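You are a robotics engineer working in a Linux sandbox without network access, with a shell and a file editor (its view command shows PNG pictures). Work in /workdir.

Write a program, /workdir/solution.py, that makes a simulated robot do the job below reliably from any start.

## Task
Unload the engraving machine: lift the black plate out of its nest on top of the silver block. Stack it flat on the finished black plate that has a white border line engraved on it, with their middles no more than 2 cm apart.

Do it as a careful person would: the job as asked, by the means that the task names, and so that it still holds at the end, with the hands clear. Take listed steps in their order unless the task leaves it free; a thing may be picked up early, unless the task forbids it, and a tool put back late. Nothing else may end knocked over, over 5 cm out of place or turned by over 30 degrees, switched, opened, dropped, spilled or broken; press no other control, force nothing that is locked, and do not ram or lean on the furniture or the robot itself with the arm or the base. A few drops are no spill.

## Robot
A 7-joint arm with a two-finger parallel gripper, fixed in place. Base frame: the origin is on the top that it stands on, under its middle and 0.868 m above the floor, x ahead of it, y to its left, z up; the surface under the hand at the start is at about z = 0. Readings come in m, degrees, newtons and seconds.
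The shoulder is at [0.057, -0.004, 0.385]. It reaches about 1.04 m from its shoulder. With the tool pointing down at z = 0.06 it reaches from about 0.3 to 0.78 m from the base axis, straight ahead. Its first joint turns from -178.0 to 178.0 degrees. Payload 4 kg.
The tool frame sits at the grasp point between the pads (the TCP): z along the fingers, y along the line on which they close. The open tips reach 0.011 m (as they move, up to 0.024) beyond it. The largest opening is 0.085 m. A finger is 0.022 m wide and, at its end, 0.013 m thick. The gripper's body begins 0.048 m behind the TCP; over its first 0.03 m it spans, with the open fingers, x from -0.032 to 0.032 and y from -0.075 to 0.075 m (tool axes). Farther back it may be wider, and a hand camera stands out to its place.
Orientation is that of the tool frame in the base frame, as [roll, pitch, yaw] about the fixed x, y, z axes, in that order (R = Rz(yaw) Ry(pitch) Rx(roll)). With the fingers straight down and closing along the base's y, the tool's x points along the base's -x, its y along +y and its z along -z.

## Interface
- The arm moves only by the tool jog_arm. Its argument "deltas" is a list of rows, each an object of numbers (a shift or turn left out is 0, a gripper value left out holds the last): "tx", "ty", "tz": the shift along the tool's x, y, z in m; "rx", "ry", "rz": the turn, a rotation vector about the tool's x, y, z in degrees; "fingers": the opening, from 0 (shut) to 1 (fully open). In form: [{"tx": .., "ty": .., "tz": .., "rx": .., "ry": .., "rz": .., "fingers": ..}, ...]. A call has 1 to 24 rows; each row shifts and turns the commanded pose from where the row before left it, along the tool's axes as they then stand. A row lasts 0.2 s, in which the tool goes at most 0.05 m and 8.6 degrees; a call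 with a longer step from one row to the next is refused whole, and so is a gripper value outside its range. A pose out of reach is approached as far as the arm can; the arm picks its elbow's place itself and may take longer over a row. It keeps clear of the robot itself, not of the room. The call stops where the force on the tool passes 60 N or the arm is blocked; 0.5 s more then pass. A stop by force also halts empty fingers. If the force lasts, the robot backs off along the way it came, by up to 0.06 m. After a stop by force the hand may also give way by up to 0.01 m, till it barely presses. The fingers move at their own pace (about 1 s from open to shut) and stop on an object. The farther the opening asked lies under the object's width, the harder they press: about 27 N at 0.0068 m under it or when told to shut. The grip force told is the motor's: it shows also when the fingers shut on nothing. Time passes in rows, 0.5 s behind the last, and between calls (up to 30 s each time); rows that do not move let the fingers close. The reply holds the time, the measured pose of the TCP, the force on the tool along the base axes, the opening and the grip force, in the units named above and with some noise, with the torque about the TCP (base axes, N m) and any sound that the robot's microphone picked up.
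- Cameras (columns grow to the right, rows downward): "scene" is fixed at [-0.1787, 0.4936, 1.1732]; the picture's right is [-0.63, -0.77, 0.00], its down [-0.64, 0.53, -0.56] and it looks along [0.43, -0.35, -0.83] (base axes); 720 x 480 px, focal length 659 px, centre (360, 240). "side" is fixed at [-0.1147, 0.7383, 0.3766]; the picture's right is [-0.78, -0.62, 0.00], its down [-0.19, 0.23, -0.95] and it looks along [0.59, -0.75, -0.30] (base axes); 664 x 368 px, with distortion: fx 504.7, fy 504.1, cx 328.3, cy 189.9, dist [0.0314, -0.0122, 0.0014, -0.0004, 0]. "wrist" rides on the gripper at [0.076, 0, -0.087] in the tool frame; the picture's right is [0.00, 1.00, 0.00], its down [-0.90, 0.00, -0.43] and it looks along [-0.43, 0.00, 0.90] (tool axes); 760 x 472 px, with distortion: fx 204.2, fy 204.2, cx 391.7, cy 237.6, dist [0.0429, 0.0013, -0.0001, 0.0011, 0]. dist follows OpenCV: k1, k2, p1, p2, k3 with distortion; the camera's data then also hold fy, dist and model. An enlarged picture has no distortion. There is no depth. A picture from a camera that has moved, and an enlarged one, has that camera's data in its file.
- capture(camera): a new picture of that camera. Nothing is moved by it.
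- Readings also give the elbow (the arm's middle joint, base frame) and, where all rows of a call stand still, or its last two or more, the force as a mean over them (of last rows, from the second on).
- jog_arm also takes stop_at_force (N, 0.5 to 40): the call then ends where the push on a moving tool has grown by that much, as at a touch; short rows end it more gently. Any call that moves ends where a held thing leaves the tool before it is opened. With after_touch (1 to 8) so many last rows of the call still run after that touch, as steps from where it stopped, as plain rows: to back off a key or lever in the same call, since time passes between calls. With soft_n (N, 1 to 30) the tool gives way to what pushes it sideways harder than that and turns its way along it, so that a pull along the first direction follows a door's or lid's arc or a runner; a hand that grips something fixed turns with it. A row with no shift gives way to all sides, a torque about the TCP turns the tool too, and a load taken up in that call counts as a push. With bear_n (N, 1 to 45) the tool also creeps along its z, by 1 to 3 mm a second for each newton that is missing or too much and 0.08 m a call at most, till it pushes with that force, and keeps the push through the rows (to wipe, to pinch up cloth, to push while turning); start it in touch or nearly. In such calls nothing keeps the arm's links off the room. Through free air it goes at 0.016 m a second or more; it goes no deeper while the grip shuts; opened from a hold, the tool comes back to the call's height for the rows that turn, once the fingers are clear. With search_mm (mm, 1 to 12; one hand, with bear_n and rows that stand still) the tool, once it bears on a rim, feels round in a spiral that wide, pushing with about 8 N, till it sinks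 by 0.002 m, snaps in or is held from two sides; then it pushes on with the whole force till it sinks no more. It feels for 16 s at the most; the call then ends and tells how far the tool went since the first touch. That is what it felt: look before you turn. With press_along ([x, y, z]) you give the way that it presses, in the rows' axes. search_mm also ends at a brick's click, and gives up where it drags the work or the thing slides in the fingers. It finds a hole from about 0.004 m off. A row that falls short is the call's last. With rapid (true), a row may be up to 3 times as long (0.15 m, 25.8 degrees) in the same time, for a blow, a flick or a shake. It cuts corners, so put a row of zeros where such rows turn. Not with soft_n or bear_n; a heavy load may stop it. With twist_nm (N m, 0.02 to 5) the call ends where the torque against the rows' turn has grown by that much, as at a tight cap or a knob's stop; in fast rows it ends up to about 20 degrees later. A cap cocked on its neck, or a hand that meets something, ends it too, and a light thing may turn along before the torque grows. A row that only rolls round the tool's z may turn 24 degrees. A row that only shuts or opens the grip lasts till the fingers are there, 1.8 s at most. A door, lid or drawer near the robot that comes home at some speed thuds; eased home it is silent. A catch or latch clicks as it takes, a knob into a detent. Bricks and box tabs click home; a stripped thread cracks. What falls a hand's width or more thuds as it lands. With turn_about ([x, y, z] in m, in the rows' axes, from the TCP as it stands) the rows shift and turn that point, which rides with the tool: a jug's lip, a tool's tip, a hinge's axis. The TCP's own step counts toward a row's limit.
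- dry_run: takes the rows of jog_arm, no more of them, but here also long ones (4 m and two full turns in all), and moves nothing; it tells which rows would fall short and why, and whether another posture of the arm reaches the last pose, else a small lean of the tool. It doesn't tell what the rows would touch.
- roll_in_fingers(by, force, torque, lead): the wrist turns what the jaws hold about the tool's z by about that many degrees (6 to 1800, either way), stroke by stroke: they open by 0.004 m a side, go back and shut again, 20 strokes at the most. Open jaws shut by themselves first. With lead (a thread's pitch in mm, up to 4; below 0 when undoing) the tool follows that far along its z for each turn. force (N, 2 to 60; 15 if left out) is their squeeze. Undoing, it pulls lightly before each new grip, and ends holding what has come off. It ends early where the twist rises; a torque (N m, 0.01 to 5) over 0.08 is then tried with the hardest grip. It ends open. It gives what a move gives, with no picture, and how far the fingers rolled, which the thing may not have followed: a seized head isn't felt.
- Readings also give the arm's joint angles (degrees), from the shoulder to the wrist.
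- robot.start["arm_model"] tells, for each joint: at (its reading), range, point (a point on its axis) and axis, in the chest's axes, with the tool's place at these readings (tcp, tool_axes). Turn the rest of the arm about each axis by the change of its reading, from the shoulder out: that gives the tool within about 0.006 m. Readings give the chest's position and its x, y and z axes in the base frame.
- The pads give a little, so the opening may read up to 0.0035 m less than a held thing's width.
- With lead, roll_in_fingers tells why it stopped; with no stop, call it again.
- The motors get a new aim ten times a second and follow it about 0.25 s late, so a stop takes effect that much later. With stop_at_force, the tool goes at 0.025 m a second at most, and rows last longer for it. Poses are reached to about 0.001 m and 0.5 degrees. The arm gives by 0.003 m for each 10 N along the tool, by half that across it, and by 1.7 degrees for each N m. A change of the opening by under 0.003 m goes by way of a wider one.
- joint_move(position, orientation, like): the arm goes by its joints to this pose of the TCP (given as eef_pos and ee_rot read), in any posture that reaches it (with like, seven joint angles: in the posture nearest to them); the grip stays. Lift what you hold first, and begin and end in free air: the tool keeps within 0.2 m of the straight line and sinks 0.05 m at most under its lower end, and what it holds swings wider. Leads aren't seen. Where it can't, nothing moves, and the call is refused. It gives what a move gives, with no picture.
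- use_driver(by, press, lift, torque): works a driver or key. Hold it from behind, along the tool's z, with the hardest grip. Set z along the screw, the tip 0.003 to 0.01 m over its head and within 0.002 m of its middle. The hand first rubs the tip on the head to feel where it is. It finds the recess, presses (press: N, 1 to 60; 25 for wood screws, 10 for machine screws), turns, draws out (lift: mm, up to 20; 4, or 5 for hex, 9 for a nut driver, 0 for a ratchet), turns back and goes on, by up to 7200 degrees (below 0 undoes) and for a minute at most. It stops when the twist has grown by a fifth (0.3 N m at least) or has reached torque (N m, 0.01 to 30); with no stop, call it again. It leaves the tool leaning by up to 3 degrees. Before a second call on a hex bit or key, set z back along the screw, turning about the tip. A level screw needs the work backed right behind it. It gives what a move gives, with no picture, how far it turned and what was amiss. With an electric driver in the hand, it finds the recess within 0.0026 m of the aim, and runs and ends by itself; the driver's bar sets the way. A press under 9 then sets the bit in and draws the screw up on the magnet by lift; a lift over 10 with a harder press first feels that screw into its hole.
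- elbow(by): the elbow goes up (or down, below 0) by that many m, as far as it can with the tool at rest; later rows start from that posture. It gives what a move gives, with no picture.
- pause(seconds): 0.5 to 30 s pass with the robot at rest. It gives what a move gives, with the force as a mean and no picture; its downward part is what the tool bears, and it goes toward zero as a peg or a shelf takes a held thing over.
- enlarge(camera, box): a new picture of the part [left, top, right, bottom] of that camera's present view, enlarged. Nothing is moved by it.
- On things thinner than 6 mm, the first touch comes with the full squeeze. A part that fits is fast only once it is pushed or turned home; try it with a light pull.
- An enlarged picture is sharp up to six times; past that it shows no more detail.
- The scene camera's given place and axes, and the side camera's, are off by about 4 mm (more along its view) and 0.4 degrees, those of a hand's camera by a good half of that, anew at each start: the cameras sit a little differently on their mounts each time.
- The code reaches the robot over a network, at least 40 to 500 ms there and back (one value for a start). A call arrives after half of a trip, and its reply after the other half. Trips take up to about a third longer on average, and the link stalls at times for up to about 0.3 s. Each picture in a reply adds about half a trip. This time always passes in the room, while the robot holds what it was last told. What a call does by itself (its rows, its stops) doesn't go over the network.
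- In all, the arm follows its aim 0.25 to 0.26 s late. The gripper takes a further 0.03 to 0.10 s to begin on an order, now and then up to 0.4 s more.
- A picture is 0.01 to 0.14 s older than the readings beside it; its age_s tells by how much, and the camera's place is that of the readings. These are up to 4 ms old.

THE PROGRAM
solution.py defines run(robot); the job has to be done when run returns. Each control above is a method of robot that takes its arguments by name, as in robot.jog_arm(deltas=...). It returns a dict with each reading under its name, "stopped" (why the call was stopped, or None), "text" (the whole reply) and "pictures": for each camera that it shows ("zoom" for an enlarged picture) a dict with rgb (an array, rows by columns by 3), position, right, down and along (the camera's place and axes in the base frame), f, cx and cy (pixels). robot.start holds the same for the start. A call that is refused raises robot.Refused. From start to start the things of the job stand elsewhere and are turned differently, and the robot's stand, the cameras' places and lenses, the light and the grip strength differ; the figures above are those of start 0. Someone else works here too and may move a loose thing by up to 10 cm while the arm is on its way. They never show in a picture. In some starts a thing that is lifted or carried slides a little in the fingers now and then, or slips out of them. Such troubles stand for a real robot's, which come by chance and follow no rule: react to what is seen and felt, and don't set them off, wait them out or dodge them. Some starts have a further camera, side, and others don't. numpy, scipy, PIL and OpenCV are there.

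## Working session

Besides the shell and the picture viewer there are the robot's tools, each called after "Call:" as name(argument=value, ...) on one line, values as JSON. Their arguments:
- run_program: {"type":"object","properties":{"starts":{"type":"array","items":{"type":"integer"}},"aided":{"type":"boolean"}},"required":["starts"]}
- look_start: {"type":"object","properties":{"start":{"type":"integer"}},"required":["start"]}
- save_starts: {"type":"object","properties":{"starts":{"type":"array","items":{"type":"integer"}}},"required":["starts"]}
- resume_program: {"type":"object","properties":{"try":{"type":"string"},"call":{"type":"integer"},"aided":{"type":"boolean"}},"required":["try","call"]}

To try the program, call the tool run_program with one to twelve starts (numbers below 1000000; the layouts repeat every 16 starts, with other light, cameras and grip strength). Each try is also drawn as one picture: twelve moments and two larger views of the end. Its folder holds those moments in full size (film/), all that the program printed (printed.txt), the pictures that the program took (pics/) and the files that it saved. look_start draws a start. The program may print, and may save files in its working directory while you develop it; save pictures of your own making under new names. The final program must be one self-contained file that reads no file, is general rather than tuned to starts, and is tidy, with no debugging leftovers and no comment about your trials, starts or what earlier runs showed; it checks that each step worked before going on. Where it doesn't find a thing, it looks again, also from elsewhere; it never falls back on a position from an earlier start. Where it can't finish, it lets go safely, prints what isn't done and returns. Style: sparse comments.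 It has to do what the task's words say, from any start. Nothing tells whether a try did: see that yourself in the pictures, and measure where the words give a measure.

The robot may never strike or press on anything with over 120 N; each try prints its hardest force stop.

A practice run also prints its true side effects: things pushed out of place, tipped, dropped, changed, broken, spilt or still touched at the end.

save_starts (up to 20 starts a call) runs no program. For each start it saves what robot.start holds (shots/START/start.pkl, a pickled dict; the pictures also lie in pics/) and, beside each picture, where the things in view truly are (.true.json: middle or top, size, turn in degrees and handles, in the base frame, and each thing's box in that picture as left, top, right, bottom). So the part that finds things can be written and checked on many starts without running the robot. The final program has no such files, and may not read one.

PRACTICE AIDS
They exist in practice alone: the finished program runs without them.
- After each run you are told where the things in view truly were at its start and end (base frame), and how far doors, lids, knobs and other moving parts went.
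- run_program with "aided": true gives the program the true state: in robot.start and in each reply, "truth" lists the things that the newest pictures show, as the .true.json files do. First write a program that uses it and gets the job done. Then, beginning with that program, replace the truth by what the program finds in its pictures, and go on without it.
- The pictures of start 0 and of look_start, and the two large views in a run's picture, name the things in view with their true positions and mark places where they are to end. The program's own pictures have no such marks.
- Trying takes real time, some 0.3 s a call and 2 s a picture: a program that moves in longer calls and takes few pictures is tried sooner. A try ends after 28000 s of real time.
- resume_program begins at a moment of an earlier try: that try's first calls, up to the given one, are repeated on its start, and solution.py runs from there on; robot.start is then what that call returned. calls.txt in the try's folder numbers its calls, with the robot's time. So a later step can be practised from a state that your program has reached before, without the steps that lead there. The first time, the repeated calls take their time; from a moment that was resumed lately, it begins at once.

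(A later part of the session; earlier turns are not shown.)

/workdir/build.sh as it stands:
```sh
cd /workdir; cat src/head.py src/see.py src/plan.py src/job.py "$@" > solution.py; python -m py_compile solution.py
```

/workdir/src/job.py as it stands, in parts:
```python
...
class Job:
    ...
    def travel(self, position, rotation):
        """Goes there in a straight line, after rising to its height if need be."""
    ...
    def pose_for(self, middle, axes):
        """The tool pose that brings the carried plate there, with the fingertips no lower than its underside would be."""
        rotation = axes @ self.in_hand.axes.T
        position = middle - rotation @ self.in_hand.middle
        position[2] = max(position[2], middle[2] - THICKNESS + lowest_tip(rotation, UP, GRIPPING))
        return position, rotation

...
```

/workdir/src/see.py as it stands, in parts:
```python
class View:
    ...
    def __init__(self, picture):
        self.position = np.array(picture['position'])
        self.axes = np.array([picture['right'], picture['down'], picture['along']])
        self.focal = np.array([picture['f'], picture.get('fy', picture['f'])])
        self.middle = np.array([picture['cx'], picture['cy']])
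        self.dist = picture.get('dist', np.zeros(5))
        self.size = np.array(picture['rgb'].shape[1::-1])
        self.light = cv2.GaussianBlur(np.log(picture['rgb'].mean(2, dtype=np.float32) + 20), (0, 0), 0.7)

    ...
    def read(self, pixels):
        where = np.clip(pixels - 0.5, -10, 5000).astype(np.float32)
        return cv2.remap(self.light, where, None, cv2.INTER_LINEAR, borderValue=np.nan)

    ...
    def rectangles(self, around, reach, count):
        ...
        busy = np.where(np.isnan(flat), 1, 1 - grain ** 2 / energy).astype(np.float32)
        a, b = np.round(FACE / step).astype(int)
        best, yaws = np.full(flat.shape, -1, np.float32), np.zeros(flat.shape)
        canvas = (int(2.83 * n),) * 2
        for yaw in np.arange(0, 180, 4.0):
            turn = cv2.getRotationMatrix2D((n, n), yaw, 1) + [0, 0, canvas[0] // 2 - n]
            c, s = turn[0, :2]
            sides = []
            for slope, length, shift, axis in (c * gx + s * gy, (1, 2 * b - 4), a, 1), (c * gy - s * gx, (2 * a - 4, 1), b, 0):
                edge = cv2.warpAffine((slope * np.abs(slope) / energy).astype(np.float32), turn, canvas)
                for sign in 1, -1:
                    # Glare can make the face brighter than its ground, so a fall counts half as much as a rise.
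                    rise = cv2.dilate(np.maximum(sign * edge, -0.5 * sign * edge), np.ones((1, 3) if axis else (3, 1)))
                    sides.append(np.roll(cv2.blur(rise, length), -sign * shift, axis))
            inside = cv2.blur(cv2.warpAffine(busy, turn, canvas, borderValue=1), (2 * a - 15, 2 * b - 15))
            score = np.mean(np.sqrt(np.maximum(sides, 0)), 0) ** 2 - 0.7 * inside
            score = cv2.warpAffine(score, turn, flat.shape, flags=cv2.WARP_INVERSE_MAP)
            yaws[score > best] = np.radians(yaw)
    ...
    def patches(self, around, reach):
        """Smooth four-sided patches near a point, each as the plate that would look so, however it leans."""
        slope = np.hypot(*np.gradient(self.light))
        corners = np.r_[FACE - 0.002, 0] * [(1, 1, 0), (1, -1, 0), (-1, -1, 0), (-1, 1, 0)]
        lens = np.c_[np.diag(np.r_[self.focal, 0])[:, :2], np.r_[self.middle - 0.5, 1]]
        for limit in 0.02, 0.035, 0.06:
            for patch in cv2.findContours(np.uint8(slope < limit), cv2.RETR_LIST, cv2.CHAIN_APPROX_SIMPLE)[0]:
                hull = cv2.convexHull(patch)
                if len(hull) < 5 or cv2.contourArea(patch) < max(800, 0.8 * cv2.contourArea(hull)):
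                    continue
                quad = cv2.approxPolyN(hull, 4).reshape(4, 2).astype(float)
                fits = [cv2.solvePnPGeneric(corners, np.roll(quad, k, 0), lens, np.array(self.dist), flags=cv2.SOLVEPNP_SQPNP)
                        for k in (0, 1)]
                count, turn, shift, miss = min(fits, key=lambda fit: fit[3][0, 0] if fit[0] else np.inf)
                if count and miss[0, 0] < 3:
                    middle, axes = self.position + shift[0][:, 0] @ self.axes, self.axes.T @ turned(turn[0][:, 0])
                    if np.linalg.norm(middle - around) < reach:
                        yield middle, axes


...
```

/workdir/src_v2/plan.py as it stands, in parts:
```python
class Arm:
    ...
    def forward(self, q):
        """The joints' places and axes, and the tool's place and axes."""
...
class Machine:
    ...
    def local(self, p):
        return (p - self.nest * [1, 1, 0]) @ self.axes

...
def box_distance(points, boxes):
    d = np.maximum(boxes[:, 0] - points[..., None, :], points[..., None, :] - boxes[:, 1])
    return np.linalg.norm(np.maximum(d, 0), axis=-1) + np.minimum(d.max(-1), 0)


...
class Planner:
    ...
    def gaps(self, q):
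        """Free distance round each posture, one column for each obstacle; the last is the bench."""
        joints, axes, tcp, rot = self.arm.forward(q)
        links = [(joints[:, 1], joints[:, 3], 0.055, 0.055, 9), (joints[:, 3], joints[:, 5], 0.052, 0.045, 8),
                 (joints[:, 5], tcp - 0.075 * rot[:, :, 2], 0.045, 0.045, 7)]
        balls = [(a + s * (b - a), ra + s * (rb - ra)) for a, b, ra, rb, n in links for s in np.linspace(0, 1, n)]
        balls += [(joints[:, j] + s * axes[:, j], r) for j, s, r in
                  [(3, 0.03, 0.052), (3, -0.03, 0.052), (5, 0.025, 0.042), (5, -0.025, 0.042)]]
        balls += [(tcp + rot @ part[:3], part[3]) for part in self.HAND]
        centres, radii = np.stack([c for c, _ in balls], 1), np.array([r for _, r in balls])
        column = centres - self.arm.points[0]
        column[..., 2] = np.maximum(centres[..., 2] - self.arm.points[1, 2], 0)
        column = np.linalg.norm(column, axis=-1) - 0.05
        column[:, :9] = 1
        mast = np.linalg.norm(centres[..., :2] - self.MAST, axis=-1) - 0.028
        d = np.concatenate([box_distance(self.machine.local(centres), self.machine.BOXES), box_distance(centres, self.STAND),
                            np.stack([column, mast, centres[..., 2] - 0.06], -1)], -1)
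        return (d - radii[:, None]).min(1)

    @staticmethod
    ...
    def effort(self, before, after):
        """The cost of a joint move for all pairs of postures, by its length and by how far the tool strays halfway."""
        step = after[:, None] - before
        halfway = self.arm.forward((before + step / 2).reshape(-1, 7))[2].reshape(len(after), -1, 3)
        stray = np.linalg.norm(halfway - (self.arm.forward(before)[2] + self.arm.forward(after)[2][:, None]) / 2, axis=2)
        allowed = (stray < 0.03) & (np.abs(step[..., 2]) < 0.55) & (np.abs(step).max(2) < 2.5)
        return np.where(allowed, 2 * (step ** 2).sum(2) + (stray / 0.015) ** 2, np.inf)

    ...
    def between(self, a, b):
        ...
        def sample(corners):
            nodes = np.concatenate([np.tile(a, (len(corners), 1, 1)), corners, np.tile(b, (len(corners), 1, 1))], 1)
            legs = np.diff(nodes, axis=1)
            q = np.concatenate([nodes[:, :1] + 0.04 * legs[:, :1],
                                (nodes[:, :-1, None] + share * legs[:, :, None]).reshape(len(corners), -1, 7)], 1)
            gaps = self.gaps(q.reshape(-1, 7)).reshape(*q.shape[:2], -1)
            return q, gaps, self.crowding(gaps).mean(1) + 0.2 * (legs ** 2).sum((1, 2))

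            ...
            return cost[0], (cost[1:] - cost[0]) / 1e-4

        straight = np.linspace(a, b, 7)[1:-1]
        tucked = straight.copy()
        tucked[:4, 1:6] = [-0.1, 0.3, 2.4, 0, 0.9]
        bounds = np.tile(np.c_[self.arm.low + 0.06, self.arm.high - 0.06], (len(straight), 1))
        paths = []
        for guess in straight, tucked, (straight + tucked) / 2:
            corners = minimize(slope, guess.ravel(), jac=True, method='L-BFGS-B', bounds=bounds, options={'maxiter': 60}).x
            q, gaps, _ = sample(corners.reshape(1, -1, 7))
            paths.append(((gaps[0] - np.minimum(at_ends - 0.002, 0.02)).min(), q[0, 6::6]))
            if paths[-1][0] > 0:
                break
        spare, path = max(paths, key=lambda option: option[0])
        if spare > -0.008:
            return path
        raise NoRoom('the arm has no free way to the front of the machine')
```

```bash
cd /workdir; cat -n src/job.py
```

```text
     1	
     2	
     3	class Hand:
     4	    """The robot's moves, each checked for an unexpected stop and for the loss of the load."""
     5	
     6	    def __init__(self, robot):
     7	        self.robot, self.now = robot, robot.start
     8	        self.loaded = False
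     9	
    10	    def pose(self):
    11	        return tool_pose(self.now)
    12	
    13	    def posture(self):
    14	        return np.radians(self.now['joint angles'])
    15	
    16	    def spans_plate(self):
    17	        return abs(self.now['gripper_width'] - WIDTH) < 0.005
    18	
    19	    def check(self, reply, may_stop=False):
    20	        self.now = reply
    21	        if self.loaded and not self.spans_plate():
    22	            self.now = self.robot.pause(seconds=0.5)
    23	            self.loaded = self.spans_plate()
    24	            raise Mishap('the plate slipped in the fingers')
    25	        if reply['stopped'] and not may_stop:
    26	            raise Mishap(reply['stopped'])
    27	
    28	    def rows(self, position, rotation, stride):
    29	        p, R = self.pose()
    30	        turn = np.zeros(3) if rotation is None else Rot.from_matrix(R.T @ rotation).as_rotvec()
    31	        n = int(np.clip(np.ceil(max(np.linalg.norm(position - p) / stride, np.linalg.norm(turn) / 0.06)), 1, 24))
    32	        steps = [np.r_[(position - p) @ R @ turned(turn * k / n), np.degrees(turn)] / n for k in range(n)]
    33	        return [dict(zip(('tx', 'ty', 'tz', 'rx', 'ry', 'rz'), step.tolist())) for step in steps]
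    34	
    35	    def jog(self, position, rotation=None, stride=0.01, **options):
    36	        self.check(self.robot.jog_arm(deltas=self.rows(position, rotation, stride), **options))
    37	
    38	    def shift(self, by, **options):
    39	        self.jog(self.pose()[0] + by, **options)
    40	
    41	    def touch(self, by, force=2.5, stride=0.0008):
    42	        """Creeps that far at most, and tells whether it met something."""
    43	        rows = self.rows(self.pose()[0] + by, None, stride)
    44	        self.check(self.robot.jog_arm(deltas=rows, stop_at_force=force), may_stop=True)
    45	        return bool(self.now['stopped'])
    46	
    47	    def fingers(self, opening):
    48	        self.loaded = False
    49	        self.check(self.robot.jog_arm(deltas=[{'fingers': opening}]), may_stop=True)
    50	
    51	    def swing(self, posture, position, rotation):
    52	        angles = Rot.from_matrix(rotation).as_euler('xyz', degrees=True)
    53	        self.check(self.robot.joint_move(position=position.tolist(), orientation=angles.tolist(),
    54	                                         like=np.degrees(posture).tolist()))
    55	
    56	
    57	class Job:
    58	    def __init__(self, robot):
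    59	        self.robot, self.hand, self.eyes, self.arm = robot, Hand(robot), Eyes(robot), Arm(robot.start)
    60	        self.machine = self.planner = None
    61	        self.finished = None  # the finished plate, as last seen
    62	        self.in_hand = None   # the blank plate, in the tool's frame
    63	        self.weak_grip = False
    64	
    65	    def do(self):
    66	        self.set_machine(self.find_nest())
    67	        self.finished = self.eyes.find(FinishedPlate, ['wrist'] + self.eyes.fixed, self.bench(), 0.3)
    68	        self.come_to_front()
    69	        self.finished = self.finished or self.search_bench()
    70	        expected, offsets = self.machine.nest, list(GRIP_OFFSETS)
    71	        for attempt in range(12):
    72	            try:
    73	                if not self.hand.loaded:
    74	                    plate = self.find_blank(expected)
    75	                    if self.is_stacked(plate):
    76	                        return
    77	                    if attempt == 0 and apart(plate.middle, self.machine.nest) < 0.06:
    78	                        self.set_machine(plate)
    79	                    if not offsets:
    80	                        raise DeadEnd('the plate cannot be gripped where it lies')
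    81	                    self.pick(plate, offsets.pop(0))
    82	                    offsets = list(GRIP_OFFSETS)
    83	                self.deliver()
    84	            except (Mishap, self.robot.Refused) as mishap:
    85	                print(f'Trying again: {mishap}')
    86	            expected = self.hand.pose()[0]
    87	        raise DeadEnd('too many steps went wrong')
    88	
    89	    def set_machine(self, plate):
    90	        self.machine = Machine(plate)
    91	        self.planner = Planner(self.arm, self.machine)
    92	
    93	    def bench(self):
    94	        return self.machine.place(-0.5, -0.1, TRAY_HEIGHT)
    95	
    96	    def travel(self, position, rotation):
    97	        """Goes there in a straight line, after rising to its height if need be."""
    98	        p, R = self.hand.pose()
    99	        if position[2] > p[2] + 0.015:
   100	            self.hand.shift((position[2] - p[2]) * UP)
   101	        poses = poses_between(self.hand.pose(), (position, rotation))
   102	        for posture, pose in zip(self.planner.along(poses, self.hand.posture()), poses):
   103	            self.hand.swing(posture, *pose)
   104	
   105	    def come_to_front(self):
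   106	        front = self.machine.place(-0.42, -0.08, 0.15), leaning(self.machine.axes)
   107	        onward = poses_between(front, (self.machine.nest + 0.05 * UP, front[1]))
   108	        path = self.planner.between(self.hand.posture(), self.planner.along([front] + onward)[0])
   109	        for posture, position, rotation in zip(path, *self.arm.forward(path)[2:]):
   110	            self.hand.swing(posture, position, rotation)
   111	
   112	    def face(self, point, back=0.125):
   113	        """Puts the hand where its camera sees a plate at this point whole, beyond the fingers."""
   114	        position = point - back * self.machine.inward
   115	        position[2] = max(point[2] + 0.06, 0.08)
   116	        if np.linalg.norm(position - self.hand.pose()[0]) > 0.025:
   117	            with suppress(NoRoom):
   118	                self.travel(position, leaning(self.machine.axes))
   119	
   120	    def find_nest(self):
   121	        plate = None
   122	        for draw_in in 0, 0.05, 0.05, 0.05:
   123	            if draw_in:
   124	                # The arm may hide the nest. Toward its own column is the one way known to be free.
   125	                outward = (self.hand.pose()[0] - self.arm.points[0]) * [1, 1, 0]
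   126	                span = np.linalg.norm(outward)
   127	                self.hand.fingers(0.0)
   128	                self.hand.shift(-np.clip(span - 0.29, 0, draw_in) * outward / span - 0.02 * UP, stop_at_force=8)
   129	            seen = self.eyes.find(Plate, self.eyes.fixed + ['wrist'], np.array([0.6, 0, NEST_HEIGHT]), 0.45, steepest=4)
   130	            plate = best([plate, seen])
   131	            if sure(plate):
   132	                break
   133	        if not plate:
   134	            raise DeadEnd('no plate is to be seen in the nest')
   135	        return plate
   136	
   137	    def search_bench(self):
   138	        for left in 0, 0.15, -0.08:
   139	            self.face(self.bench() + left * self.machine.left + 0.06 * UP, back=0.2)
   140	            plate = self.eyes.find(FinishedPlate, ['wrist'] + self.eyes.fixed, self.bench(), 0.35)
   141	            if plate:
   142	                return plate
   143	        raise DeadEnd('the finished plate is not to be seen')
   144	
   145	    def find_blank(self, expected):
   146	        """Looks at the nest, the stack and the bench between them, first where the plate is expected."""
   147	        self.hand.fingers(OPEN)
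   148	        places = [self.machine.nest, self.finished.middle + THICKNESS * UP, self.machine.place(-0.38, -0.03, THICKNESS)]
   149	        places.sort(key=lambda place: apart(place, expected) - 0.15 * self.machine.surrounds(place))
   150	        for back, cameras in (0.125, ['wrist']), (0.19, ['wrist'] + self.eyes.fixed):
   151	            for place in places:
   152	                self.face(place, back)
   153	                plate = self.eyes.find(Plate, cameras, place, 0.15, self.machine.axes)
   154	                if not sure(plate) and self.machine.surrounds(place):
   155	                    fallen = self.eyes.find(FallenPlate, ['wrist'], self.machine.place(-0.04, 0, 0), 0.15)
   156	                    plate = fallen if sure(fallen) else plate
   157	                if plate:
   158	                    self.face(plate.middle)
   159	                    plate = self.eyes.confirm('wrist', self.eyes.view('wrist'), plate)
   160	                if plate:
   161	                    return plate
   162	        raise DeadEnd('the blank plate is not to be seen anywhere within reach')
   163	
   164	    def find_finished(self, cameras):
   165	        seen = self.eyes.find(FinishedPlate, cameras, self.finished.middle, 0.16, self.finished.axes)
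   166	        self.finished = seen or self.finished
   167	        return seen
   168	
   169	    def is_stacked(self, plate):
   170	        if self.machine.surrounds(plate.middle):
   171	            return False
   172	        self.find_finished(['wrist'])
   173	        return apart(plate.middle, self.finished.middle) < 0.015 and plate.tilt() < 3
   174	
   175	    def pick(self, plate, offset):
   176	        axes = plate.facing(self.machine.inward)
   177	        long, _, normal = axes.T
   178	        inside = self.machine.surrounds(plate.middle)
   179	        on_nest = inside and plate.tilt() < 12 and plate.middle[2] > self.machine.nest[2] - 0.008
   180	        if long[2] > 0.35:
   181	            # It leans on something, and has room behind its upper end only.
   182	            spot = plate.middle + 0.038 * long
   183	        else:
   184	            # The pads touch it ahead of the TCP, so with no offset this is its point of balance.
   185	            spot = plate.middle + (offset - 0.007 * np.sin(self.machine.lean_at(plate.middle))) * long
   186	        if on_nest:
   187	            # The nest is just narrow enough to let the fingers down past the plate's underside.
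   188	            spot -= np.clip(self.machine.local(spot)[1], -0.008, 0.008) * self.machine.left
   189	        self.hover(spot, axes)
   190	        deep = self.straddle(spot, normal, 0.029 if on_nest else 0.016 if inside else 0.0085) > 0.012
   191	        if on_nest and deep:
   192	            inward, _, up = self.machine.local(self.hand.pose()[0])
   193	            self.hand.jog(self.machine.place(inward, 0, up), leaning(self.machine.axes), stride=0.004, stop_at_force=5)
   194	        self.hand.fingers(GRIPPING)
   195	        if not self.hand.spans_plate():
   196	            raise Mishap('the fingers did not close on the plate')
   197	        self.hand.loaded = True
   198	        self.weak_grip = on_nest and not deep
   199	        self.note_in_hand(plate.middle, axes)
   200	        self.lift(long if long[2] > 0.6 else UP)
   201	
   202	    def hover(self, spot, axes):
   203	        """Brings the hand over a spot on a plate, at the least lean that has room."""
   204	        slope = np.arcsin(axes[2, 0])
   205	        least = self.machine.lean_at(spot) + np.clip(slope, 0, LEAN / 2) - slope
   206	        for more in 0, 0.14, 0.28:
   207	            with suppress(NoRoom):
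   208	                return self.travel(spot + 0.045 * axes[:, 2], leaning(axes, least + more))
   209	        raise NoRoom('the arm has no room to grip the plate')
   210	
   211	    def straddle(self, spot, normal, limit):
   212	        """Lowers the open fingers beside a plate till they touch, and leaves them room to shut. Tells how deep they grip."""
   213	        rotation = self.hand.pose()[1]
   214	        tips, shut_tips = lowest_tip(rotation, normal, OPEN), lowest_tip(rotation, normal, GRIPPING)
   215	        self.hand.jog(spot + (tips + 0.002) * normal, stride=0.005, stop_at_force=4)
   216	        self.hand.touch(-(limit + 0.002) * normal)
   217	        reached = (spot - self.hand.pose()[0]) @ normal + tips
   218	        depth = reached - max(0.001, 0.18 * reached)
   219	        self.hand.jog(spot + (shut_tips - depth) * normal)
   220	        return depth
   221	
   222	    def lift(self, direction):
   223	        """Draws the plate out till all of it is clear, and checks that it came along."""
   224	        lowest = self.carried().points(Plate.OUTLINE[0])[:, 2].min()
   225	        caught = self.hand.touch(max(0.02, 0.04 - lowest) / direction[2] * direction, force=15, stride=0.005)
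   226	        expected, seen = self.carried(), self.eyes.gripped(self.carried())
   227	        if caught or seen and expected.middle[2] - seen.middle[2] > 0.012:
   228	            self.put_down()
   229	            raise Mishap('the plate did not come up with the fingers')
   230	
   231	    def note_in_hand(self, middle, axes):
   232	        """The pads have centred the plate and turned its long sides parallel to them."""
   233	        p, R = self.hand.pose()
   234	        long = axes[:, 0] @ R * [1, 0, 1]
   235	        long /= np.linalg.norm(long)
   236	        self.in_hand = Plate((middle - p) @ R * [1, 0, 1], np.c_[long, [0, -1, 0], np.cross(long, [0, -1, 0])])
   237	
   238	    def carried(self):
   239	        p, R = self.hand.pose()
   240	        return Plate(p + R @ self.in_hand.middle, R @ self.in_hand.axes)
   241	
   242	    def pose_for(self, middle, axes):
   243	        """The tool pose that brings the carried plate there, with the fingertips no lower than its underside would be."""
   244	        rotation = axes @ self.in_hand.axes.T
   245	        position = middle - rotation @ self.in_hand.middle
   246	        position[2] = max(position[2], middle[2] - THICKNESS + lowest_tip(rotation, UP, GRIPPING))
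   247	        return position, rotation
   248	
   249	    def deliver(self):
   250	        if self.weak_grip:
   251	            # A shallow grip is too weak for crossing the machine's open well; the nest allows a deep one.
   252	            self.place(self.machine.nest, self.machine.axes)
   253	        else:
   254	            self.leave_machine()
   255	            self.look_at_finished()
   256	            self.place(self.finished.middle + THICKNESS * UP, self.finished.facing(self.machine.inward))
   257	
   258	    def leave_machine(self):
   259	        if self.machine.surrounds(self.hand.pose()[0]):
   260	            doorway = self.machine.place(self.machine.DOORWAY, 0, self.hand.pose()[0][2])
   261	            self.hand.jog(doorway, leaning(self.machine.axes), stride=0.028)
   262	
   263	    def look_at_finished(self):
   264	        """Measures the finished plate anew, from beside it, where the carried plate does not hide it."""
   265	        for back, left in (0.045, 0.115), (0.045, 0.115), (0.0, 0.15), (0.055, 0.16), (0.045, -0.115):
   266	            with suppress(NoRoom):
   267	                self.travel(*self.pose_for(self.finished.middle + self.machine.axes @ [-back, left, 0.04], self.machine.axes))
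   268	            if sure(self.find_finished(['wrist'])):
   269	                return
   270	            seen = self.find_finished(self.eyes.fixed + ['wrist'])
   271	        if not seen:
   272	            raise DeadEnd('the finished plate is no longer to be seen')
   273	
   274	    def place(self, middle, axes):
   275	        self.travel(*self.pose_for(middle + 0.028 * UP, axes))
   276	        seen = self.eyes.gripped(self.carried())
   277	        if seen:
   278	            self.note_in_hand(seen.middle, seen.axes)
   279	        position, rotation = self.pose_for(middle, axes)
   280	        self.hand.jog(position + 0.012 * UP, rotation, stride=0.005, stop_at_force=5)
   281	        self.hand.jog(position + 0.01 * UP, rotation)
   282	        self.put_down()
   283	
   284	    def put_down(self):
   285	        """Lowers the hand till it or the plate touches, and only then opens it."""
   286	        while not self.hand.touch(-0.019 * UP):
   287	            if self.hand.pose()[0][2] < 0.01:
   288	                raise Mishap('there is nothing under the plate')
   289	        self.hand.shift(0.001 * UP)
   290	        self.hand.fingers(OPEN)
   291	        self.hand.shift(0.04 * UP)
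   292	
   293	    def let_go(self):
   294	        """Leaves a carried plate in the nest or on the bench."""
   295	        if self.hand.loaded:
   296	            if apart(self.carried().middle, self.machine.nest) > 0.02:
   297	                self.leave_machine()
   298	            self.put_down()
   299	
   300	
   301	def run(robot):
   302	    job = Job(robot)
   303	    try:
   304	        job.do()
   305	        print('Done: the plate lies on the finished plate.')
   306	    except (DeadEnd, Mishap, robot.Refused) as reason:
   307	        print(f'Not done: the plate is not stacked on the finished plate, because {reason}.')
   308	        try:
   309	            job.let_go()
   310	        except (Mishap, robot.Refused) as mishap:
   311	            print(f'It could not be put down either: {mishap}.')
```

```bash
cd /workdir; cp -r src src_v3; python - <<'EOF'
import re
def sub(path, a, b):
    s=open(path).read(); assert s.count(a)==1,(path,a); open(path,'w').write(s.replace(a,b))
sub('src/see.py',
"""            for slope, length, shift, axis in (c * gx + s * gy, (1, 2 * b - 4), a, 1), (c * gy - s * gx, (2 * a - 4, 1), b, 0):
""",
"""            ends, flanks = (c * gx + s * gy, (1, 2 * b - 4), a, 1), (c * gy - s * gx, (2 * a - 4, 1), b, 0)
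            for slope, length, shift, axis in ends, flanks:
""")
sub('src/see.py',
"""                fits = [cv2.solvePnPGeneric(corners, np.roll(quad, k, 0), lens, np.array(self.dist), flags=cv2.SOLVEPNP_SQPNP)
                        for k in (0, 1)]
""",
"""                fits = [cv2.solvePnPGeneric(corners, np.roll(quad, k, 0), lens, self.dist, flags=cv2.SOLVEPNP_SQPNP)
                        for k in (0, 1)]
""")
sub('src/see.py', "self.dist = picture.get('dist', np.zeros(5))", "self.dist = np.array(picture.get('dist', np.zeros(5)), float)")
sub('src/plan.py',
"""        d = np.concatenate([box_distance(self.machine.local(centres), self.machine.BOXES), box_distance(centres, self.STAND),
                            np.stack([column, mast, centres[..., 2] - 0.06], -1)], -1)
""",
"""        d = np.concatenate([box_distance(self.machine.local(centres), self.machine.BOXES),
                            box_distance(centres, self.STAND),
                            np.stack([column, mast, centres[..., 2] - 0.06], -1)], -1)
""")
sub('src/plan.py',
"""        stray = np.linalg.norm(halfway - (self.arm.forward(before)[2] + self.arm.forward(after)[2][:, None]) / 2, axis=2)
""",
"""        midway = (self.arm.forward(before)[2] + self.arm.forward(after)[2][:, None]) / 2
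        stray = np.linalg.norm(halfway - midway, axis=2)
""")
sub('src/plan.py',
"""            corners = minimize(slope, guess.ravel(), jac=True, method='L-BFGS-B', bounds=bounds, options={'maxiter': 60}).x
            q, gaps, _ = sample(corners.reshape(1, -1, 7))
""",
"""            bent = minimize(slope, guess.ravel(), jac=True, method='L-BFGS-B', bounds=bounds, options={'maxiter': 60})
            q, gaps, _ = sample(bent.x.reshape(1, -1, 7))
""")
sub('src/job.py',
'''        """Lowers the open fingers beside a plate till they touch, and leaves them room to shut. Tells how deep they grip."""
''',
'''        """Lowers the open fingers beside a plate till they touch, leaves them room to shut, and tells their depth."""
''')
sub('src/job.py',
'''        """The tool pose that brings the carried plate there, with the fingertips no lower than its underside would be."""
''',
'''        """The tool pose that brings the carried plate there, as far as the fingertips allow."""
''')
sub('src/job.py',
"""            with suppress(NoRoom):
                self.travel(*self.pose_for(self.finished.middle + self.machine.axes @ [-back, left, 0.04], self.machine.axes))
""",
"""            station = self.finished.middle + self.machine.axes @ [-back, left, 0.04]
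            with suppress(NoRoom):
                self.travel(*self.pose_for(station, self.machine.axes))
""")
EOF
sh build.sh; awk 'length>120{print FILENAME": "FNR": "length}' solution.py; python -m pyflakes solution.py 2>/dev/null; wc -l solution.py; cat src/devlog.py; cat short.sh stat.sh
```

```text
846 solution.py


# ---- development logging
np.set_printoptions(precision=4, suppress=True, linewidth=200)
_M=np.array([[1,-1,0],[1,1,0],[0,0,2**.5]])/2**.5
_log=open('log.txt','w'); _S={}
def _p(*a): _log.write(' '.join(map(str,a))+'\n'); _log.flush()
def _loc(p): return ((_M@(p-_S['o']))*1000).round(1)
def _truth(r):
    for t in r.get('truth',[]):
        if 'plate' in t['name']:
            k=(t['centre'],t['yaw'],t['tilt'])
            if 'o' not in _S and t['name']=='black plate': _S['o']=np.array(t['centre'])*[1,1,0]
            if 'o' in _S and _S.get(t['name'])!=k: _S[t['name']]=k; _p('      TRUE',t['name'],_loc(np.array(t['centre'])),t['yaw'],t['tilt'])
def _desc(p): return 'None' if p is None else f"{_loc(p.middle)} y{np.degrees(np.arctan2(p.axes[1,0],p.axes[0,0]))%180:.1f} t{p.tilt():.1f} o{p.outline_seen:.2f} l{p.line_seen:.2f} s{p.smooth:.2f}"
_check=Hand.check
def _c(self,r,may_stop=False):
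    import sys
    f=sys._getframe(1); names=[]
    while f and len(names)<3:
        if f.f_code.co_name not in ('_c','shift'): names.append(f.f_code.co_name)
        f=f.f_back
    g=_S['job'].planner.gaps(np.radians(r['joint angles'])[None])[0,:-1] if _S['job'].planner else np.ones(1)
    _p(r['time'],'<'.join(names),_loc(np.array(r['eef_pos'])),'j',np.array(r['joint angles'])[[2,4,5,6]].round().astype(int),f'gap{g.min()*1000:.0f}@{g.argmin()}','F',(_M@r['contact_force']).round(1),'w',r['gripper_width'],r['grasp_force'],(r['stopped'] or '')[:60],r.get('sound',''))
    _truth(r); return _check(self,r,may_stop)
Hand.check=_c
_fit=Plate.fitted
def _f(self,view):
    import sys
    p=_fit(self,view)
    if sys._getframe(1).f_code.co_name=='confirm': _p('   fit',type(p).__name__[:3],_desc(p))
    return p
Plate.fitted=_f
_view=Eyes.view
def _v(self,c): _p('  view',c); return _view(self,c)
Eyes.view=_v
_gr=Eyes.gripped
def _g(self,guess):
    p=_gr(self,guess); _p('   gripped',_desc(p),'guess',_loc(guess.middle)); return p
Eyes.gripped=_g
_init=Job.__init__
def _i(self,robot):
    _init(self,robot); _S['job']=self; _truth(robot.start); _S.setdefault('o',np.zeros(3)); _truth(robot.start)
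Job.__init__=_i
# compact log: drops travel steps and weak fits
grep -v "swing<\|  view\| o0\.[0-4]" $1/log.txt | sed 's/<do//; s/<deliver//; s/stopped in row \([0-9]*\): \(.\{14\}\).*/STOP\1 \2/; s/j \[[^]]*\]//' | tr -s ' ' | cut -c1-130
# one line per try: time, least gap, side camera, retries, last true poses
for d in "$@"; do
echo "$(basename $d) gap$(grep -o 'gap[-0-9]*@[0-9]*' $d/log.txt | sed 's/gap//' | sort -n | head -1) side$(ls $d/pics 2>/dev/null | grep -c side.png) | $(grep -v Done $d/printed.txt | cut -c15-60 | tr '\n' ';') $(grep 'TRUE black' $d/log.txt | tail -1 | tr -s ' ' | cut -c18-) $(grep 'TRUE engr' $d/log.txt | tail -1 | tr -s ' '| cut -c21-)"
done
```

Call:
run_program(starts=[200,201,202,203,204,205,206,207,208,209,210,211])

```text
start 200: the program ran to its end; ended at 146 s after 113 calls; force stops 0; side effects: none; picture: runs/022_start200/film.png
truly, at the start (base frame, m): black plate middle [0.861, 0.124, 0.053], turned -135.0 degrees; engraved plate middle [0.355, 0.397, 0.008], turned -135.0 degrees; outfeed tray middle [0.355, 0.397, 0.007], turned -135.0 degrees
truly, at the end (base frame, m): black plate middle [0.353, 0.396, 0.015], turned -135.0 degrees; engraved plate middle [0.355, 0.397, 0.008], turned -135.0 degrees; outfeed tray middle [0.355, 0.397, 0.007], turned -135.0 degrees
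truly, parts that move: pendant handwheel turns from 0 (shut) to 360 (open) degrees: -0 at the start, -0 to -0 on the way, -0 at the end; axis knob turns from 0 (shut) to -135 (open) degrees: -0 at the start, -0 to -0 on the way, -0 at the end; step knob turns from 0 (shut) to -90 (open) degrees: -0 at the start, -0 to -0 on the way, -0 at the end; machine table slides from 0 (shut) to 228 (open) mm: 0 at the start, 0 to 0 on the way, 0 at the end; spindle head slides from 0 (shut) to 60 (open) mm: -0 at the start, -0 to -0 on the way, -0 at the end; spindle nose turns from 0 (shut) to 360 (open) degrees: 0 at the start, 0 to 0 on the way, 0 at the end
Trying again: the plate slipped in the fingers
Trying again: the plate slipped in the fingers
Done: the plate lies on the finished plate.

start 201: the program ran to its end; ended at 99 s after 60 calls; force stops 0; side effects: none; picture: runs/022_start201/film.png
truly, at the start (base frame, m): black plate middle [0.861, 0.053, 0.053], turned -135.0 degrees; engraved plate middle [0.359, 0.33, 0.008], turned -135.0 degrees; infeed tray middle [0.267, -0.087, 0.007], turned -135.0 degrees; buffer tray middle [0.351, -0.271, 0.007], turned -135.0 degrees; program dial middle [0.436, -0.436, 0.205], turned to 0.0 degrees (shut 0.0, open -120.0); start button middle [0.447, -0.433, 0.1], slid to -0.0 (shut 0.0, open 0.004); feed dial middle [0.369, -0.503, 0.205], turned to -60.0 degrees (shut 0.0, open -120.0); hold button middle [0.408, -0.472, 0.1], slid to -0.0 (shut 0.0, open 0.004)
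truly, at the end (base frame, m): black plate middle [0.356, 0.328, 0.015], turned -135.0 degrees; engraved plate middle [0.359, 0.33, 0.008], turned -135.0 degrees; outfeed tray middle [0.359, 0.33, 0.007], turned -135.0 degrees
truly, parts that move: program dial turns from 0 (shut) to -120 (open) degrees: 0 at the start, 0 to 0 on the way, 0 at the end; start button slides from 0 (shut) to 4 (open) mm: -0 at the start, -0 to -0 on the way, -0 at the end; feed dial turns from 0 (shut) to -120 (open) degrees: -60 at the start, -60 to -60 on the way, -60 at the end; hold button slides from 0 (shut) to 4 (open) mm: -0 at the start, -0 to -0 on the way, -0 at the end; reset button slides from 0 (shut) to 4 (open) mm: -0 at the start, -0 to -0 on the way, -0 at the end; vacuum switch turns from 0 (shut) to -60 (open) degrees: 0 at the start, 0 to 0 on the way, 0 at the end; pendant handwheel turns from 0 (shut) to 360 (open) degrees: -0 at the start, -0 to -0 on the way, -0 at the end; axis knob turns from 0 (shut) to -135 (open) degrees: -0 at the start, -0 to -0 on the way, -0 at the end
Done: the plate lies on the finished plate.

start 202: the program ran to its end; ended at 79 s after 61 calls; force stops 0; side effects: none; picture: runs/022_start202/film.png
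truly, at the start (base frame, m): black plate middle [0.79, -0.017, 0.053], turned -135.0 degrees; engraved plate middle [0.235, 0.26, 0.008], turned -135.0 degrees; outfeed tray middle [0.235, 0.26, 0.007], turned -135.0 degrees; pendant handwheel middle [0.602, 0.578, 0.197], turned to -0.0 degrees (shut 0.0, open 360.0); handwheel pendant middle [0.595, 0.582, 0.154], turned -139.0 degrees; axis knob middle [0.584, 0.61, 0.162], turned to -0.0 degrees (shut 0.0, open -135.0); step knob middle [0.561, 0.629, 0.133], turned to -0.0 degrees (shut 0.0, open -90.0)
truly, at the end (base frame, m): black plate middle [0.236, 0.26, 0.015], turned -134.0 degrees; engraved plate middle [0.235, 0.261, 0.008], turned -135.0 degrees; outfeed tray middle [0.235, 0.26, 0.007], turned -135.0 degrees
truly, parts that move: pendant handwheel turns from 0 (shut) to 360 (open) degrees: -0 at the start, -0 to -0 on the way, -0 at the end; axis knob turns from 0 (shut) to -135 (open) degrees: -0 at the start, -0 to -0 on the way, -0 at the end; step knob turns from 0 (shut) to -90 (open) degrees: -0 at the start, -0 to -0 on the way, -0 at the end; machine table slides from 0 (shut) to 228 (open) mm: 0 at the start, 0 to 0 on the way, 0 at the end; spindle head slides from 0 (shut) to 60 (open) mm: -0 at the start, -0 to -0 on the way, -0 at the end; spindle nose turns from 0 (shut) to 360 (open) degrees: 0 at the start, 0 to 0 on the way, 0 at the end
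Done: the plate lies on the finished plate.

start 203: the program ran to its end; ended at 139 s after 149 calls; force stops 0; side effects: plate tipped; plate was dropped, not set down; picture: runs/022_start203/film.png
truly, at the start (base frame, m): black plate middle [0.79, -0.017, 0.053], turned -135.0 degrees; engraved plate middle [0.306, 0.278, 0.008], turned -135.0 degrees; outfeed tray middle [0.306, 0.278, 0.007], turned -135.0 degrees; pendant handwheel middle [0.602, 0.578, 0.197], turned to -0.0 degrees (shut 0.0, open 360.0)
truly, at the end (base frame, m): engraved plate middle [0.306, 0.278, 0.008], turned -135.0 degrees; outfeed tray middle [0.306, 0.278, 0.007], turned -135.0 degrees
truly, parts that move: pendant handwheel turns from 0 (shut) to 360 (open) degrees: -0 at the start, -0 to -0 on the way, -0 at the end; axis knob turns from 0 (shut) to -135 (open) degrees: -0 at the start, -0 to -0 on the way, -0 at the end; step knob turns from 0 (shut) to -90 (open) degrees: -0 at the start, -0 to -0 on the way, -0 at the end; machine table slides from 0 (shut) to 228 (open) mm: 0 at the start, 0 to 0 on the way, 0 at the end; spindle nose turns from 0 (shut) to 360 (open) degrees: 0 at the start, 0 to 0 on the way, 0 at the end; spindle head slides from 0 (shut) to 60 (open) mm: -0 at the start, -0 to -0 on the way, -0 at the end
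Trying again: the plate slipped in the fingers
Not done: the plate is not stacked on the finished plate, because the blank plate is not to be seen anywhere within reach.

start 204: the program ran to its end; ended at 89 s after 60 calls; force stops 0; side effects: none; picture: runs/022_start204/film.png
truly, at the start (base frame, m): black plate middle [0.755, -0.053, 0.053], turned -135.0 degrees; engraved plate middle [0.255, 0.227, 0.008], turned -135.0 degrees; outfeed tray middle [0.255, 0.227, 0.007], turned -135.0 degrees; pendant handwheel middle [0.566, 0.543, 0.197], turned to -0.0 degrees (shut 0.0, open 360.0); handwheel pendant middle [0.56, 0.546, 0.154], turned -139.0 degrees; axis knob middle [0.548, 0.575, 0.162], turned to -0.0 degrees (shut 0.0, open -135.0); step knob middle [0.525, 0.594, 0.133], turned to -0.0 degrees (shut 0.0, open -90.0)
truly, at the end (base frame, m): black plate middle [0.257, 0.229, 0.015], turned -135.0 degrees; engraved plate middle [0.255, 0.227, 0.008], turned -135.0 degrees; outfeed tray middle [0.255, 0.227, 0.007], turned -135.0 degrees
truly, parts that move: pendant handwheel turns from 0 (shut) to 360 (open) degrees: -0 at the start, -0 to -0 on the way, -0 at the end; axis knob turns from 0 (shut) to -135 (open) degrees: -0 at the start, -0 to -0 on the way, -0 at the end; step knob turns from 0 (shut) to -90 (open) degrees: -0 at the start, -0 to -0 on the way, -0 at the end; machine table slides from 0 (shut) to 228 (open) mm: 0 at the start, 0 to 0 on the way, 0 at the end; spindle nose turns from 0 (shut) to 360 (open) degrees: 0 at the start, 0 to 0 on the way, 0 at the end; spindle head slides from 0 (shut) to 60 (open) mm: -0 at the start, -0 to -0 on the way, -0 at the end
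Done: the plate lies on the finished plate.

start 205: the program ran to its end; ended at 97 s after 66 calls; force stops 0; side effects: none; picture: runs/022_start205/film.png
truly, at the start (base frame, m): black plate middle [0.79, -0.017, 0.053], turned -135.0 degrees; engraved plate middle [0.301, 0.272, 0.008], turned -135.0 degrees; outfeed tray middle [0.301, 0.272, 0.007], turned -135.0 degrees; pendant handwheel middle [0.602, 0.578, 0.197], turned to -0.0 degrees (shut 0.0, open 360.0); handwheel pendant middle [0.595, 0.582, 0.154], turned -139.0 degrees; axis knob middle [0.584, 0.61, 0.162], turned to -0.0 degrees (shut 0.0, open -135.0); step knob middle [0.561, 0.629, 0.133], turned to -0.0 degrees (shut 0.0, open -90.0)
truly, at the end (base frame, m): black plate middle [0.298, 0.269, 0.015], turned -135.0 degrees; engraved plate middle [0.301, 0.272, 0.008], turned -135.0 degrees; outfeed tray middle [0.301, 0.272, 0.007], turned -135.0 degrees; handwheel pendant middle [0.595, 0.582, 0.154], turned -139.0 degrees
truly, parts that move: pendant handwheel turns from 0 (shut) to 360 (open) degrees: -0 at the start, -0 to -0 on the way, -0 at the end; axis knob turns from 0 (shut) to -135 (open) degrees: -0 at the start, -0 to -0 on the way, -0 at the end; step knob turns from 0 (shut) to -90 (open) degrees: -0 at the start, -0 to -0 on the way, -0 at the end; machine table slides from 0 (shut) to 228 (open) mm: 0 at the start, 0 to 0 on the way, 0 at the end; spindle nose turns from 0 (shut) to 360 (open) degrees: 0 at the start, 0 to 0 on the way, 0 at the end; spindle head slides from 0 (shut) to 60 (open) mm: -0 at the start, -0 to -0 on the way, -0 at the end
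Done: the plate lies on the finished plate.

start 206: the program ran to its end; ended at 80 s after 60 calls; force stops 0; side effects: none; picture: runs/022_start206/film.png
truly, at the start (base frame, m): black plate middle [0.755, -0.053, 0.053], turned -135.0 degrees; engraved plate middle [0.255, 0.227, 0.008], turned -135.0 degrees; pendant handwheel middle [0.566, 0.543, 0.197], turned to -0.0 degrees (shut 0.0, open 360.0); axis knob middle [0.548, 0.575, 0.162], turned to -0.0 degrees (shut 0.0, open -135.0); handwheel pendant middle [0.56, 0.546, 0.154], turned -139.0 degrees; step knob middle [0.525, 0.594, 0.133], turned to -0.0 degrees (shut 0.0, open -90.0); outfeed tray middle [0.255, 0.227, 0.007], turned -135.0 degrees; pendant cord middle [0.744, 0.548, 0.197]
truly, at the end (base frame, m): black plate middle [0.254, 0.226, 0.015], turned -135.0 degrees; engraved plate middle [0.255, 0.227, 0.008], turned -135.0 degrees; outfeed tray middle [0.255, 0.227, 0.007], turned -135.0 degrees
truly, parts that move: pendant handwheel turns from 0 (shut) to 360 (open) degrees: -0 at the start, -0 to -0 on the way, -0 at the end; axis knob turns from 0 (shut) to -135 (open) degrees: -0 at the start, -0 to -0 on the way, -0 at the end; step knob turns from 0 (shut) to -90 (open) degrees: -0 at the start, -0 to -0 on the way, -0 at the end; machine table slides from 0 (shut) to 228 (open) mm: 0 at the start, 0 to 0 on the way, 0 at the end; spindle nose turns from 0 (shut) to 360 (open) degrees: 0 at the start, 0 to 0 on the way, 0 at the end; spindle head slides from 0 (shut) to 60 (open) mm: -0 at the start, -0 to -0 on the way, -0 at the end
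Done: the plate lies on the finished plate.

start 207: the program ran to its end; ended at 85 s after 60 calls; force stops 0; side effects: none; picture: runs/022_start207/film.png
truly, at the start (base frame, m): black plate middle [0.79, -0.017, 0.053], turned -135.0 degrees; engraved plate middle [0.3, 0.272, 0.008], turned -135.0 degrees; outfeed tray middle [0.3, 0.272, 0.007], turned -135.0 degrees; infeed tray middle [0.209, -0.145, 0.007], turned -135.0 degrees
truly, at the end (base frame, m): black plate middle [0.298, 0.27, 0.015], turned -135.0 degrees; engraved plate middle [0.3, 0.272, 0.008], turned -135.0 degrees; outfeed tray middle [0.3, 0.272, 0.007], turned -135.0 degrees; handwheel pendant middle [0.595, 0.582, 0.154], turned -139.0 degrees
truly, parts that move: pendant handwheel turns from 0 (shut) to 360 (open) degrees: -0 at the start, -0 to -0 on the way, -0 at the end; axis knob turns from 0 (shut) to -135 (open) degrees: -0 at the start, -0 to -0 on the way, -0 at the end; step knob turns from 0 (shut) to -90 (open) degrees: -0 at the start, -0 to -0 on the way, -0 at the end; machine table slides from 0 (shut) to 228 (open) mm: 0 at the start, 0 to 0 on the way, -0 at the end; spindle head slides from 0 (shut) to 60 (open) mm: -0 at the start, -0 to -0 on the way, -0 at the end; spindle nose turns from 0 (shut) to 360 (open) degrees: 0 at the start, 0 to 0 on the way, 0 at the end
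Done: the plate lies on the finished plate.

start 208: the program ran to its end; ended at 109 s after 62 calls; force stops 0; side effects: none; picture: runs/022_start208/film.png
truly, at the start (base frame, m): black plate middle [0.826, 0.018, 0.053], turned -135.0 degrees; engraved plate middle [0.335, 0.307, 0.008], turned -135.0 degrees; program dial middle [0.4, -0.471, 0.205], turned to 0.0 degrees (shut 0.0, open -120.0); start button middle [0.412, -0.468, 0.1], slid to -0.0 (shut 0.0, open 0.004); feed dial middle [0.333, -0.538, 0.205], turned to -60.0 degrees (shut 0.0, open -120.0); hold button middle [0.373, -0.507, 0.1], slid to -0.0 (shut 0.0, open 0.004); buffer tray middle [0.328, -0.294, 0.007], turned -135.0 degrees; reset button middle [0.334, -0.546, 0.1], slid to -0.0 (shut 0.0, open 0.004); vacuum switch middle [0.266, -0.605, 0.205], turned to 0.0 degrees (shut 0.0, open -60.0); engraving bit middle [0.199, -0.451, 0.032], turned -135.0 degrees; home button middle [0.295, -0.585, 0.1], slid to -0.0 (shut 0.0, open 0.004); infeed tray middle [0.243, -0.11, 0.007], turned -135.0 degrees; engraving bit middle [0.177, -0.474, 0.032], turned -135.0 degrees; reject tray middle [0.243, -0.528, 0.01], turned -135.0 degrees; bit block middle [0.165, -0.485, 0.012], turned -135.0 degrees; warm up button middle [0.256, -0.624, 0.1], slid to -0.0 (shut 0.0, open 0.004)
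truly, at the end (base frame, m): black plate middle [0.334, 0.306, 0.015], turned -136.0 degrees; engraved plate middle [0.335, 0.307, 0.008], turned -135.0 degrees; outfeed tray middle [0.335, 0.307, 0.007], turned -135.0 degrees; step knob middle [0.596, 0.665, 0.133], turned to -0.0 degrees (shut 0.0, open -90.0); handwheel pendant middle [0.631, 0.617, 0.154], turned -139.0 degrees
truly, parts that move: program dial turns from 0 (shut) to -120 (open) degrees: 0 at the start, 0 to 0 on the way, 0 at the end; start button slides from 0 (shut) to 4 (open) mm: -0 at the start, -0 to -0 on the way, -0 at the end; feed dial turns from 0 (shut) to -120 (open) degrees: -60 at the start, -60 to -60 on the way, -60 at the end; hold button slides from 0 (shut) to 4 (open) mm: -0 at the start, -0 to -0 on the way, -0 at the end; reset button slides from 0 (shut) to 4 (open) mm: -0 at the start, -0 to -0 on the way, -0 at the end; vacuum switch turns from 0 (shut) to -60 (open) degrees: 0 at the start, 0 to 0 on the way, 0 at the end; home button slides from 0 (shut) to 4 (open) mm: -0 at the start, -0 to -0 on the way, -0 at the end; warm up button slides from 0 (shut) to 4 (open) mm: -0 at the start, -0 to -0 on the way, -0 at the end
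Done: the plate lies on the finished plate.

start 209: the program ran to its end; ended at 101 s after 60 calls; force stops 0; side effects: none; picture: runs/022_start209/film.png
truly, at the start (base frame, m): black plate middle [0.79, -0.017, 0.053], turned -135.0 degrees; engraved plate middle [0.296, 0.268, 0.008], turned -135.0 degrees; program dial middle [0.365, -0.506, 0.205], turned to 0.0 degrees (shut 0.0, open -120.0); infeed tray middle [0.204, -0.149, 0.007], turned -135.0 degrees; buffer tray middle [0.289, -0.333, 0.007], turned -135.0 degrees; start button middle [0.376, -0.504, 0.1], slid to -0.0 (shut 0.0, open 0.004); feed dial middle [0.298, -0.574, 0.205], turned to -60.0 degrees (shut 0.0, open -120.0); hold button middle [0.338, -0.542, 0.1], slid to -0.0 (shut 0.0, open 0.004); engraving bit middle [0.161, -0.49, 0.032], turned -135.0 degrees; reset button middle [0.299, -0.581, 0.1], slid to -0.0 (shut 0.0, open 0.004)
truly, at the end (base frame, m): black plate middle [0.296, 0.269, 0.015], turned -136.0 degrees; engraved plate middle [0.297, 0.268, 0.008], turned -135.0 degrees; outfeed tray middle [0.296, 0.268, 0.007], turned -135.0 degrees
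truly, parts that move: program dial turns from 0 (shut) to -120 (open) degrees: 0 at the start, 0 to 0 on the way, 0 at the end; start button slides from 0 (shut) to 4 (open) mm: -0 at the start, -0 to -0 on the way, -0 at the end; feed dial turns from 0 (shut) to -120 (open) degrees: -60 at the start, -60 to -60 on the way, -60 at the end; hold button slides from 0 (shut) to 4 (open) mm: -0 at the start, -0 to -0 on the way, -0 at the end; reset button slides from 0 (shut) to 4 (open) mm: -0 at the start, -0 to -0 on the way, -0 at the end; pendant handwheel turns from 0 (shut) to 360 (open) degrees: -0 at the start, -0 to -0 on the way, -0 at the end; machine table slides from 0 (shut) to 228 (open) mm: 0 at the start, 0 to 0 on the way, -0 at the end; spindle head slides from 0 (shut) to 60 (open) mm: -0 at the start, -0 to -0 on the way, -0 at the end
Done: the plate lies on the finished plate.

start 210: the program ran to its end; ended at 99 s after 77 calls; force stops 0; side effects: none; picture: runs/022_start210/film.png
truly, at the start (base frame, m): black plate middle [0.826, 0.018, 0.053], turned -135.0 degrees; engraved plate middle [0.338, 0.31, 0.008], turned -135.0 degrees; outfeed tray middle [0.338, 0.31, 0.007], turned -135.0 degrees; pendant handwheel middle [0.637, 0.613, 0.197], turned to -0.0 degrees (shut 0.0, open 360.0); handwheel pendant middle [0.631, 0.617, 0.154], turned -139.0 degrees
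truly, at the end (base frame, m): black plate middle [0.337, 0.31, 0.015], turned -135.0 degrees; engraved plate middle [0.338, 0.31, 0.008], turned -135.0 degrees; outfeed tray middle [0.338, 0.31, 0.007], turned -135.0 degrees; step knob middle [0.596, 0.665, 0.133], turned to -0.0 degrees (shut 0.0, open -90.0); handwheel pendant middle [0.631, 0.617, 0.154], turned -139.0 degrees
truly, parts that move: pendant handwheel turns from 0 (shut) to 360 (open) degrees: -0 at the start, -0 to -0 on the way, -0 at the end; axis knob turns from 0 (shut) to -135 (open) degrees: -0 at the start, -0 to -0 on the way, -0 at the end; step knob turns from 0 (shut) to -90 (open) degrees: -0 at the start, -0 to -0 on the way, -0 at the end; machine table slides from 0 (shut) to 228 (open) mm: 0 at the start, 0 to 0 on the way, 0 at the end; spindle head slides from 0 (shut) to 60 (open) mm: -0 at the start, -0 to -0 on the way, -0 at the end; spindle nose turns from 0 (shut) to 360 (open) degrees: 0 at the start, 0 to 0 on the way, 0 at the end
Done: the plate lies on the finished plate.

start 211: the program ran to its end; ended at 84 s after 67 calls; force stops 0; side effects: none; picture: runs/022_start211/film.png
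truly, at the start (base frame, m): black plate middle [0.79, -0.017, 0.053], turned -135.0 degrees; engraved plate middle [0.242, 0.252, 0.008], turned -135.0 degrees; pendant handwheel middle [0.602, 0.578, 0.197], turned to -0.0 degrees (shut 0.0, open 360.0); handwheel pendant middle [0.595, 0.582, 0.154], turned -139.0 degrees; sliding guard middle [0.635, 0.275, 0.679], slid to 0.45 (shut 0.0, open 0.45); axis knob middle [0.583, 0.61, 0.162], turned to -0.0 degrees (shut 0.0, open -135.0); outfeed tray middle [0.242, 0.252, 0.007], turned -135.0 degrees; step knob middle [0.561, 0.629, 0.133], turned to -0.0 degrees (shut 0.0, open -90.0)
truly, at the end (base frame, m): black plate middle [0.243, 0.251, 0.015], turned -135.0 degrees; engraved plate middle [0.242, 0.251, 0.008], turned -135.0 degrees; outfeed tray middle [0.242, 0.252, 0.007], turned -135.0 degrees
truly, parts that move: pendant handwheel turns from 0 (shut) to 360 (open) degrees: -0 at the start, -0 to -0 on the way, -0 at the end; sliding guard slides from 0 (shut) to 450 (open) mm: 450 at the start, 450 to 450 on the way, 450 at the end; axis knob turns from 0 (shut) to -135 (open) degrees: -0 at the start, -0 to -0 on the way, -0 at the end; step knob turns from 0 (shut) to -90 (open) degrees: -0 at the start, -0 to -0 on the way, -0 at the end; machine table slides from 0 (shut) to 228 (open) mm: 0 at the start, 0 to 0 on the way, 0 at the end; spindle head slides from 0 (shut) to 60 (open) mm: -0 at the start, -0 to -0 on the way, -0 at the end; spindle nose turns from 0 (shut) to 360 (open) degrees: 0 at the start, 0 to 0 on the way, 0 at the end
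Done: the plate lies on the finished plate.
```

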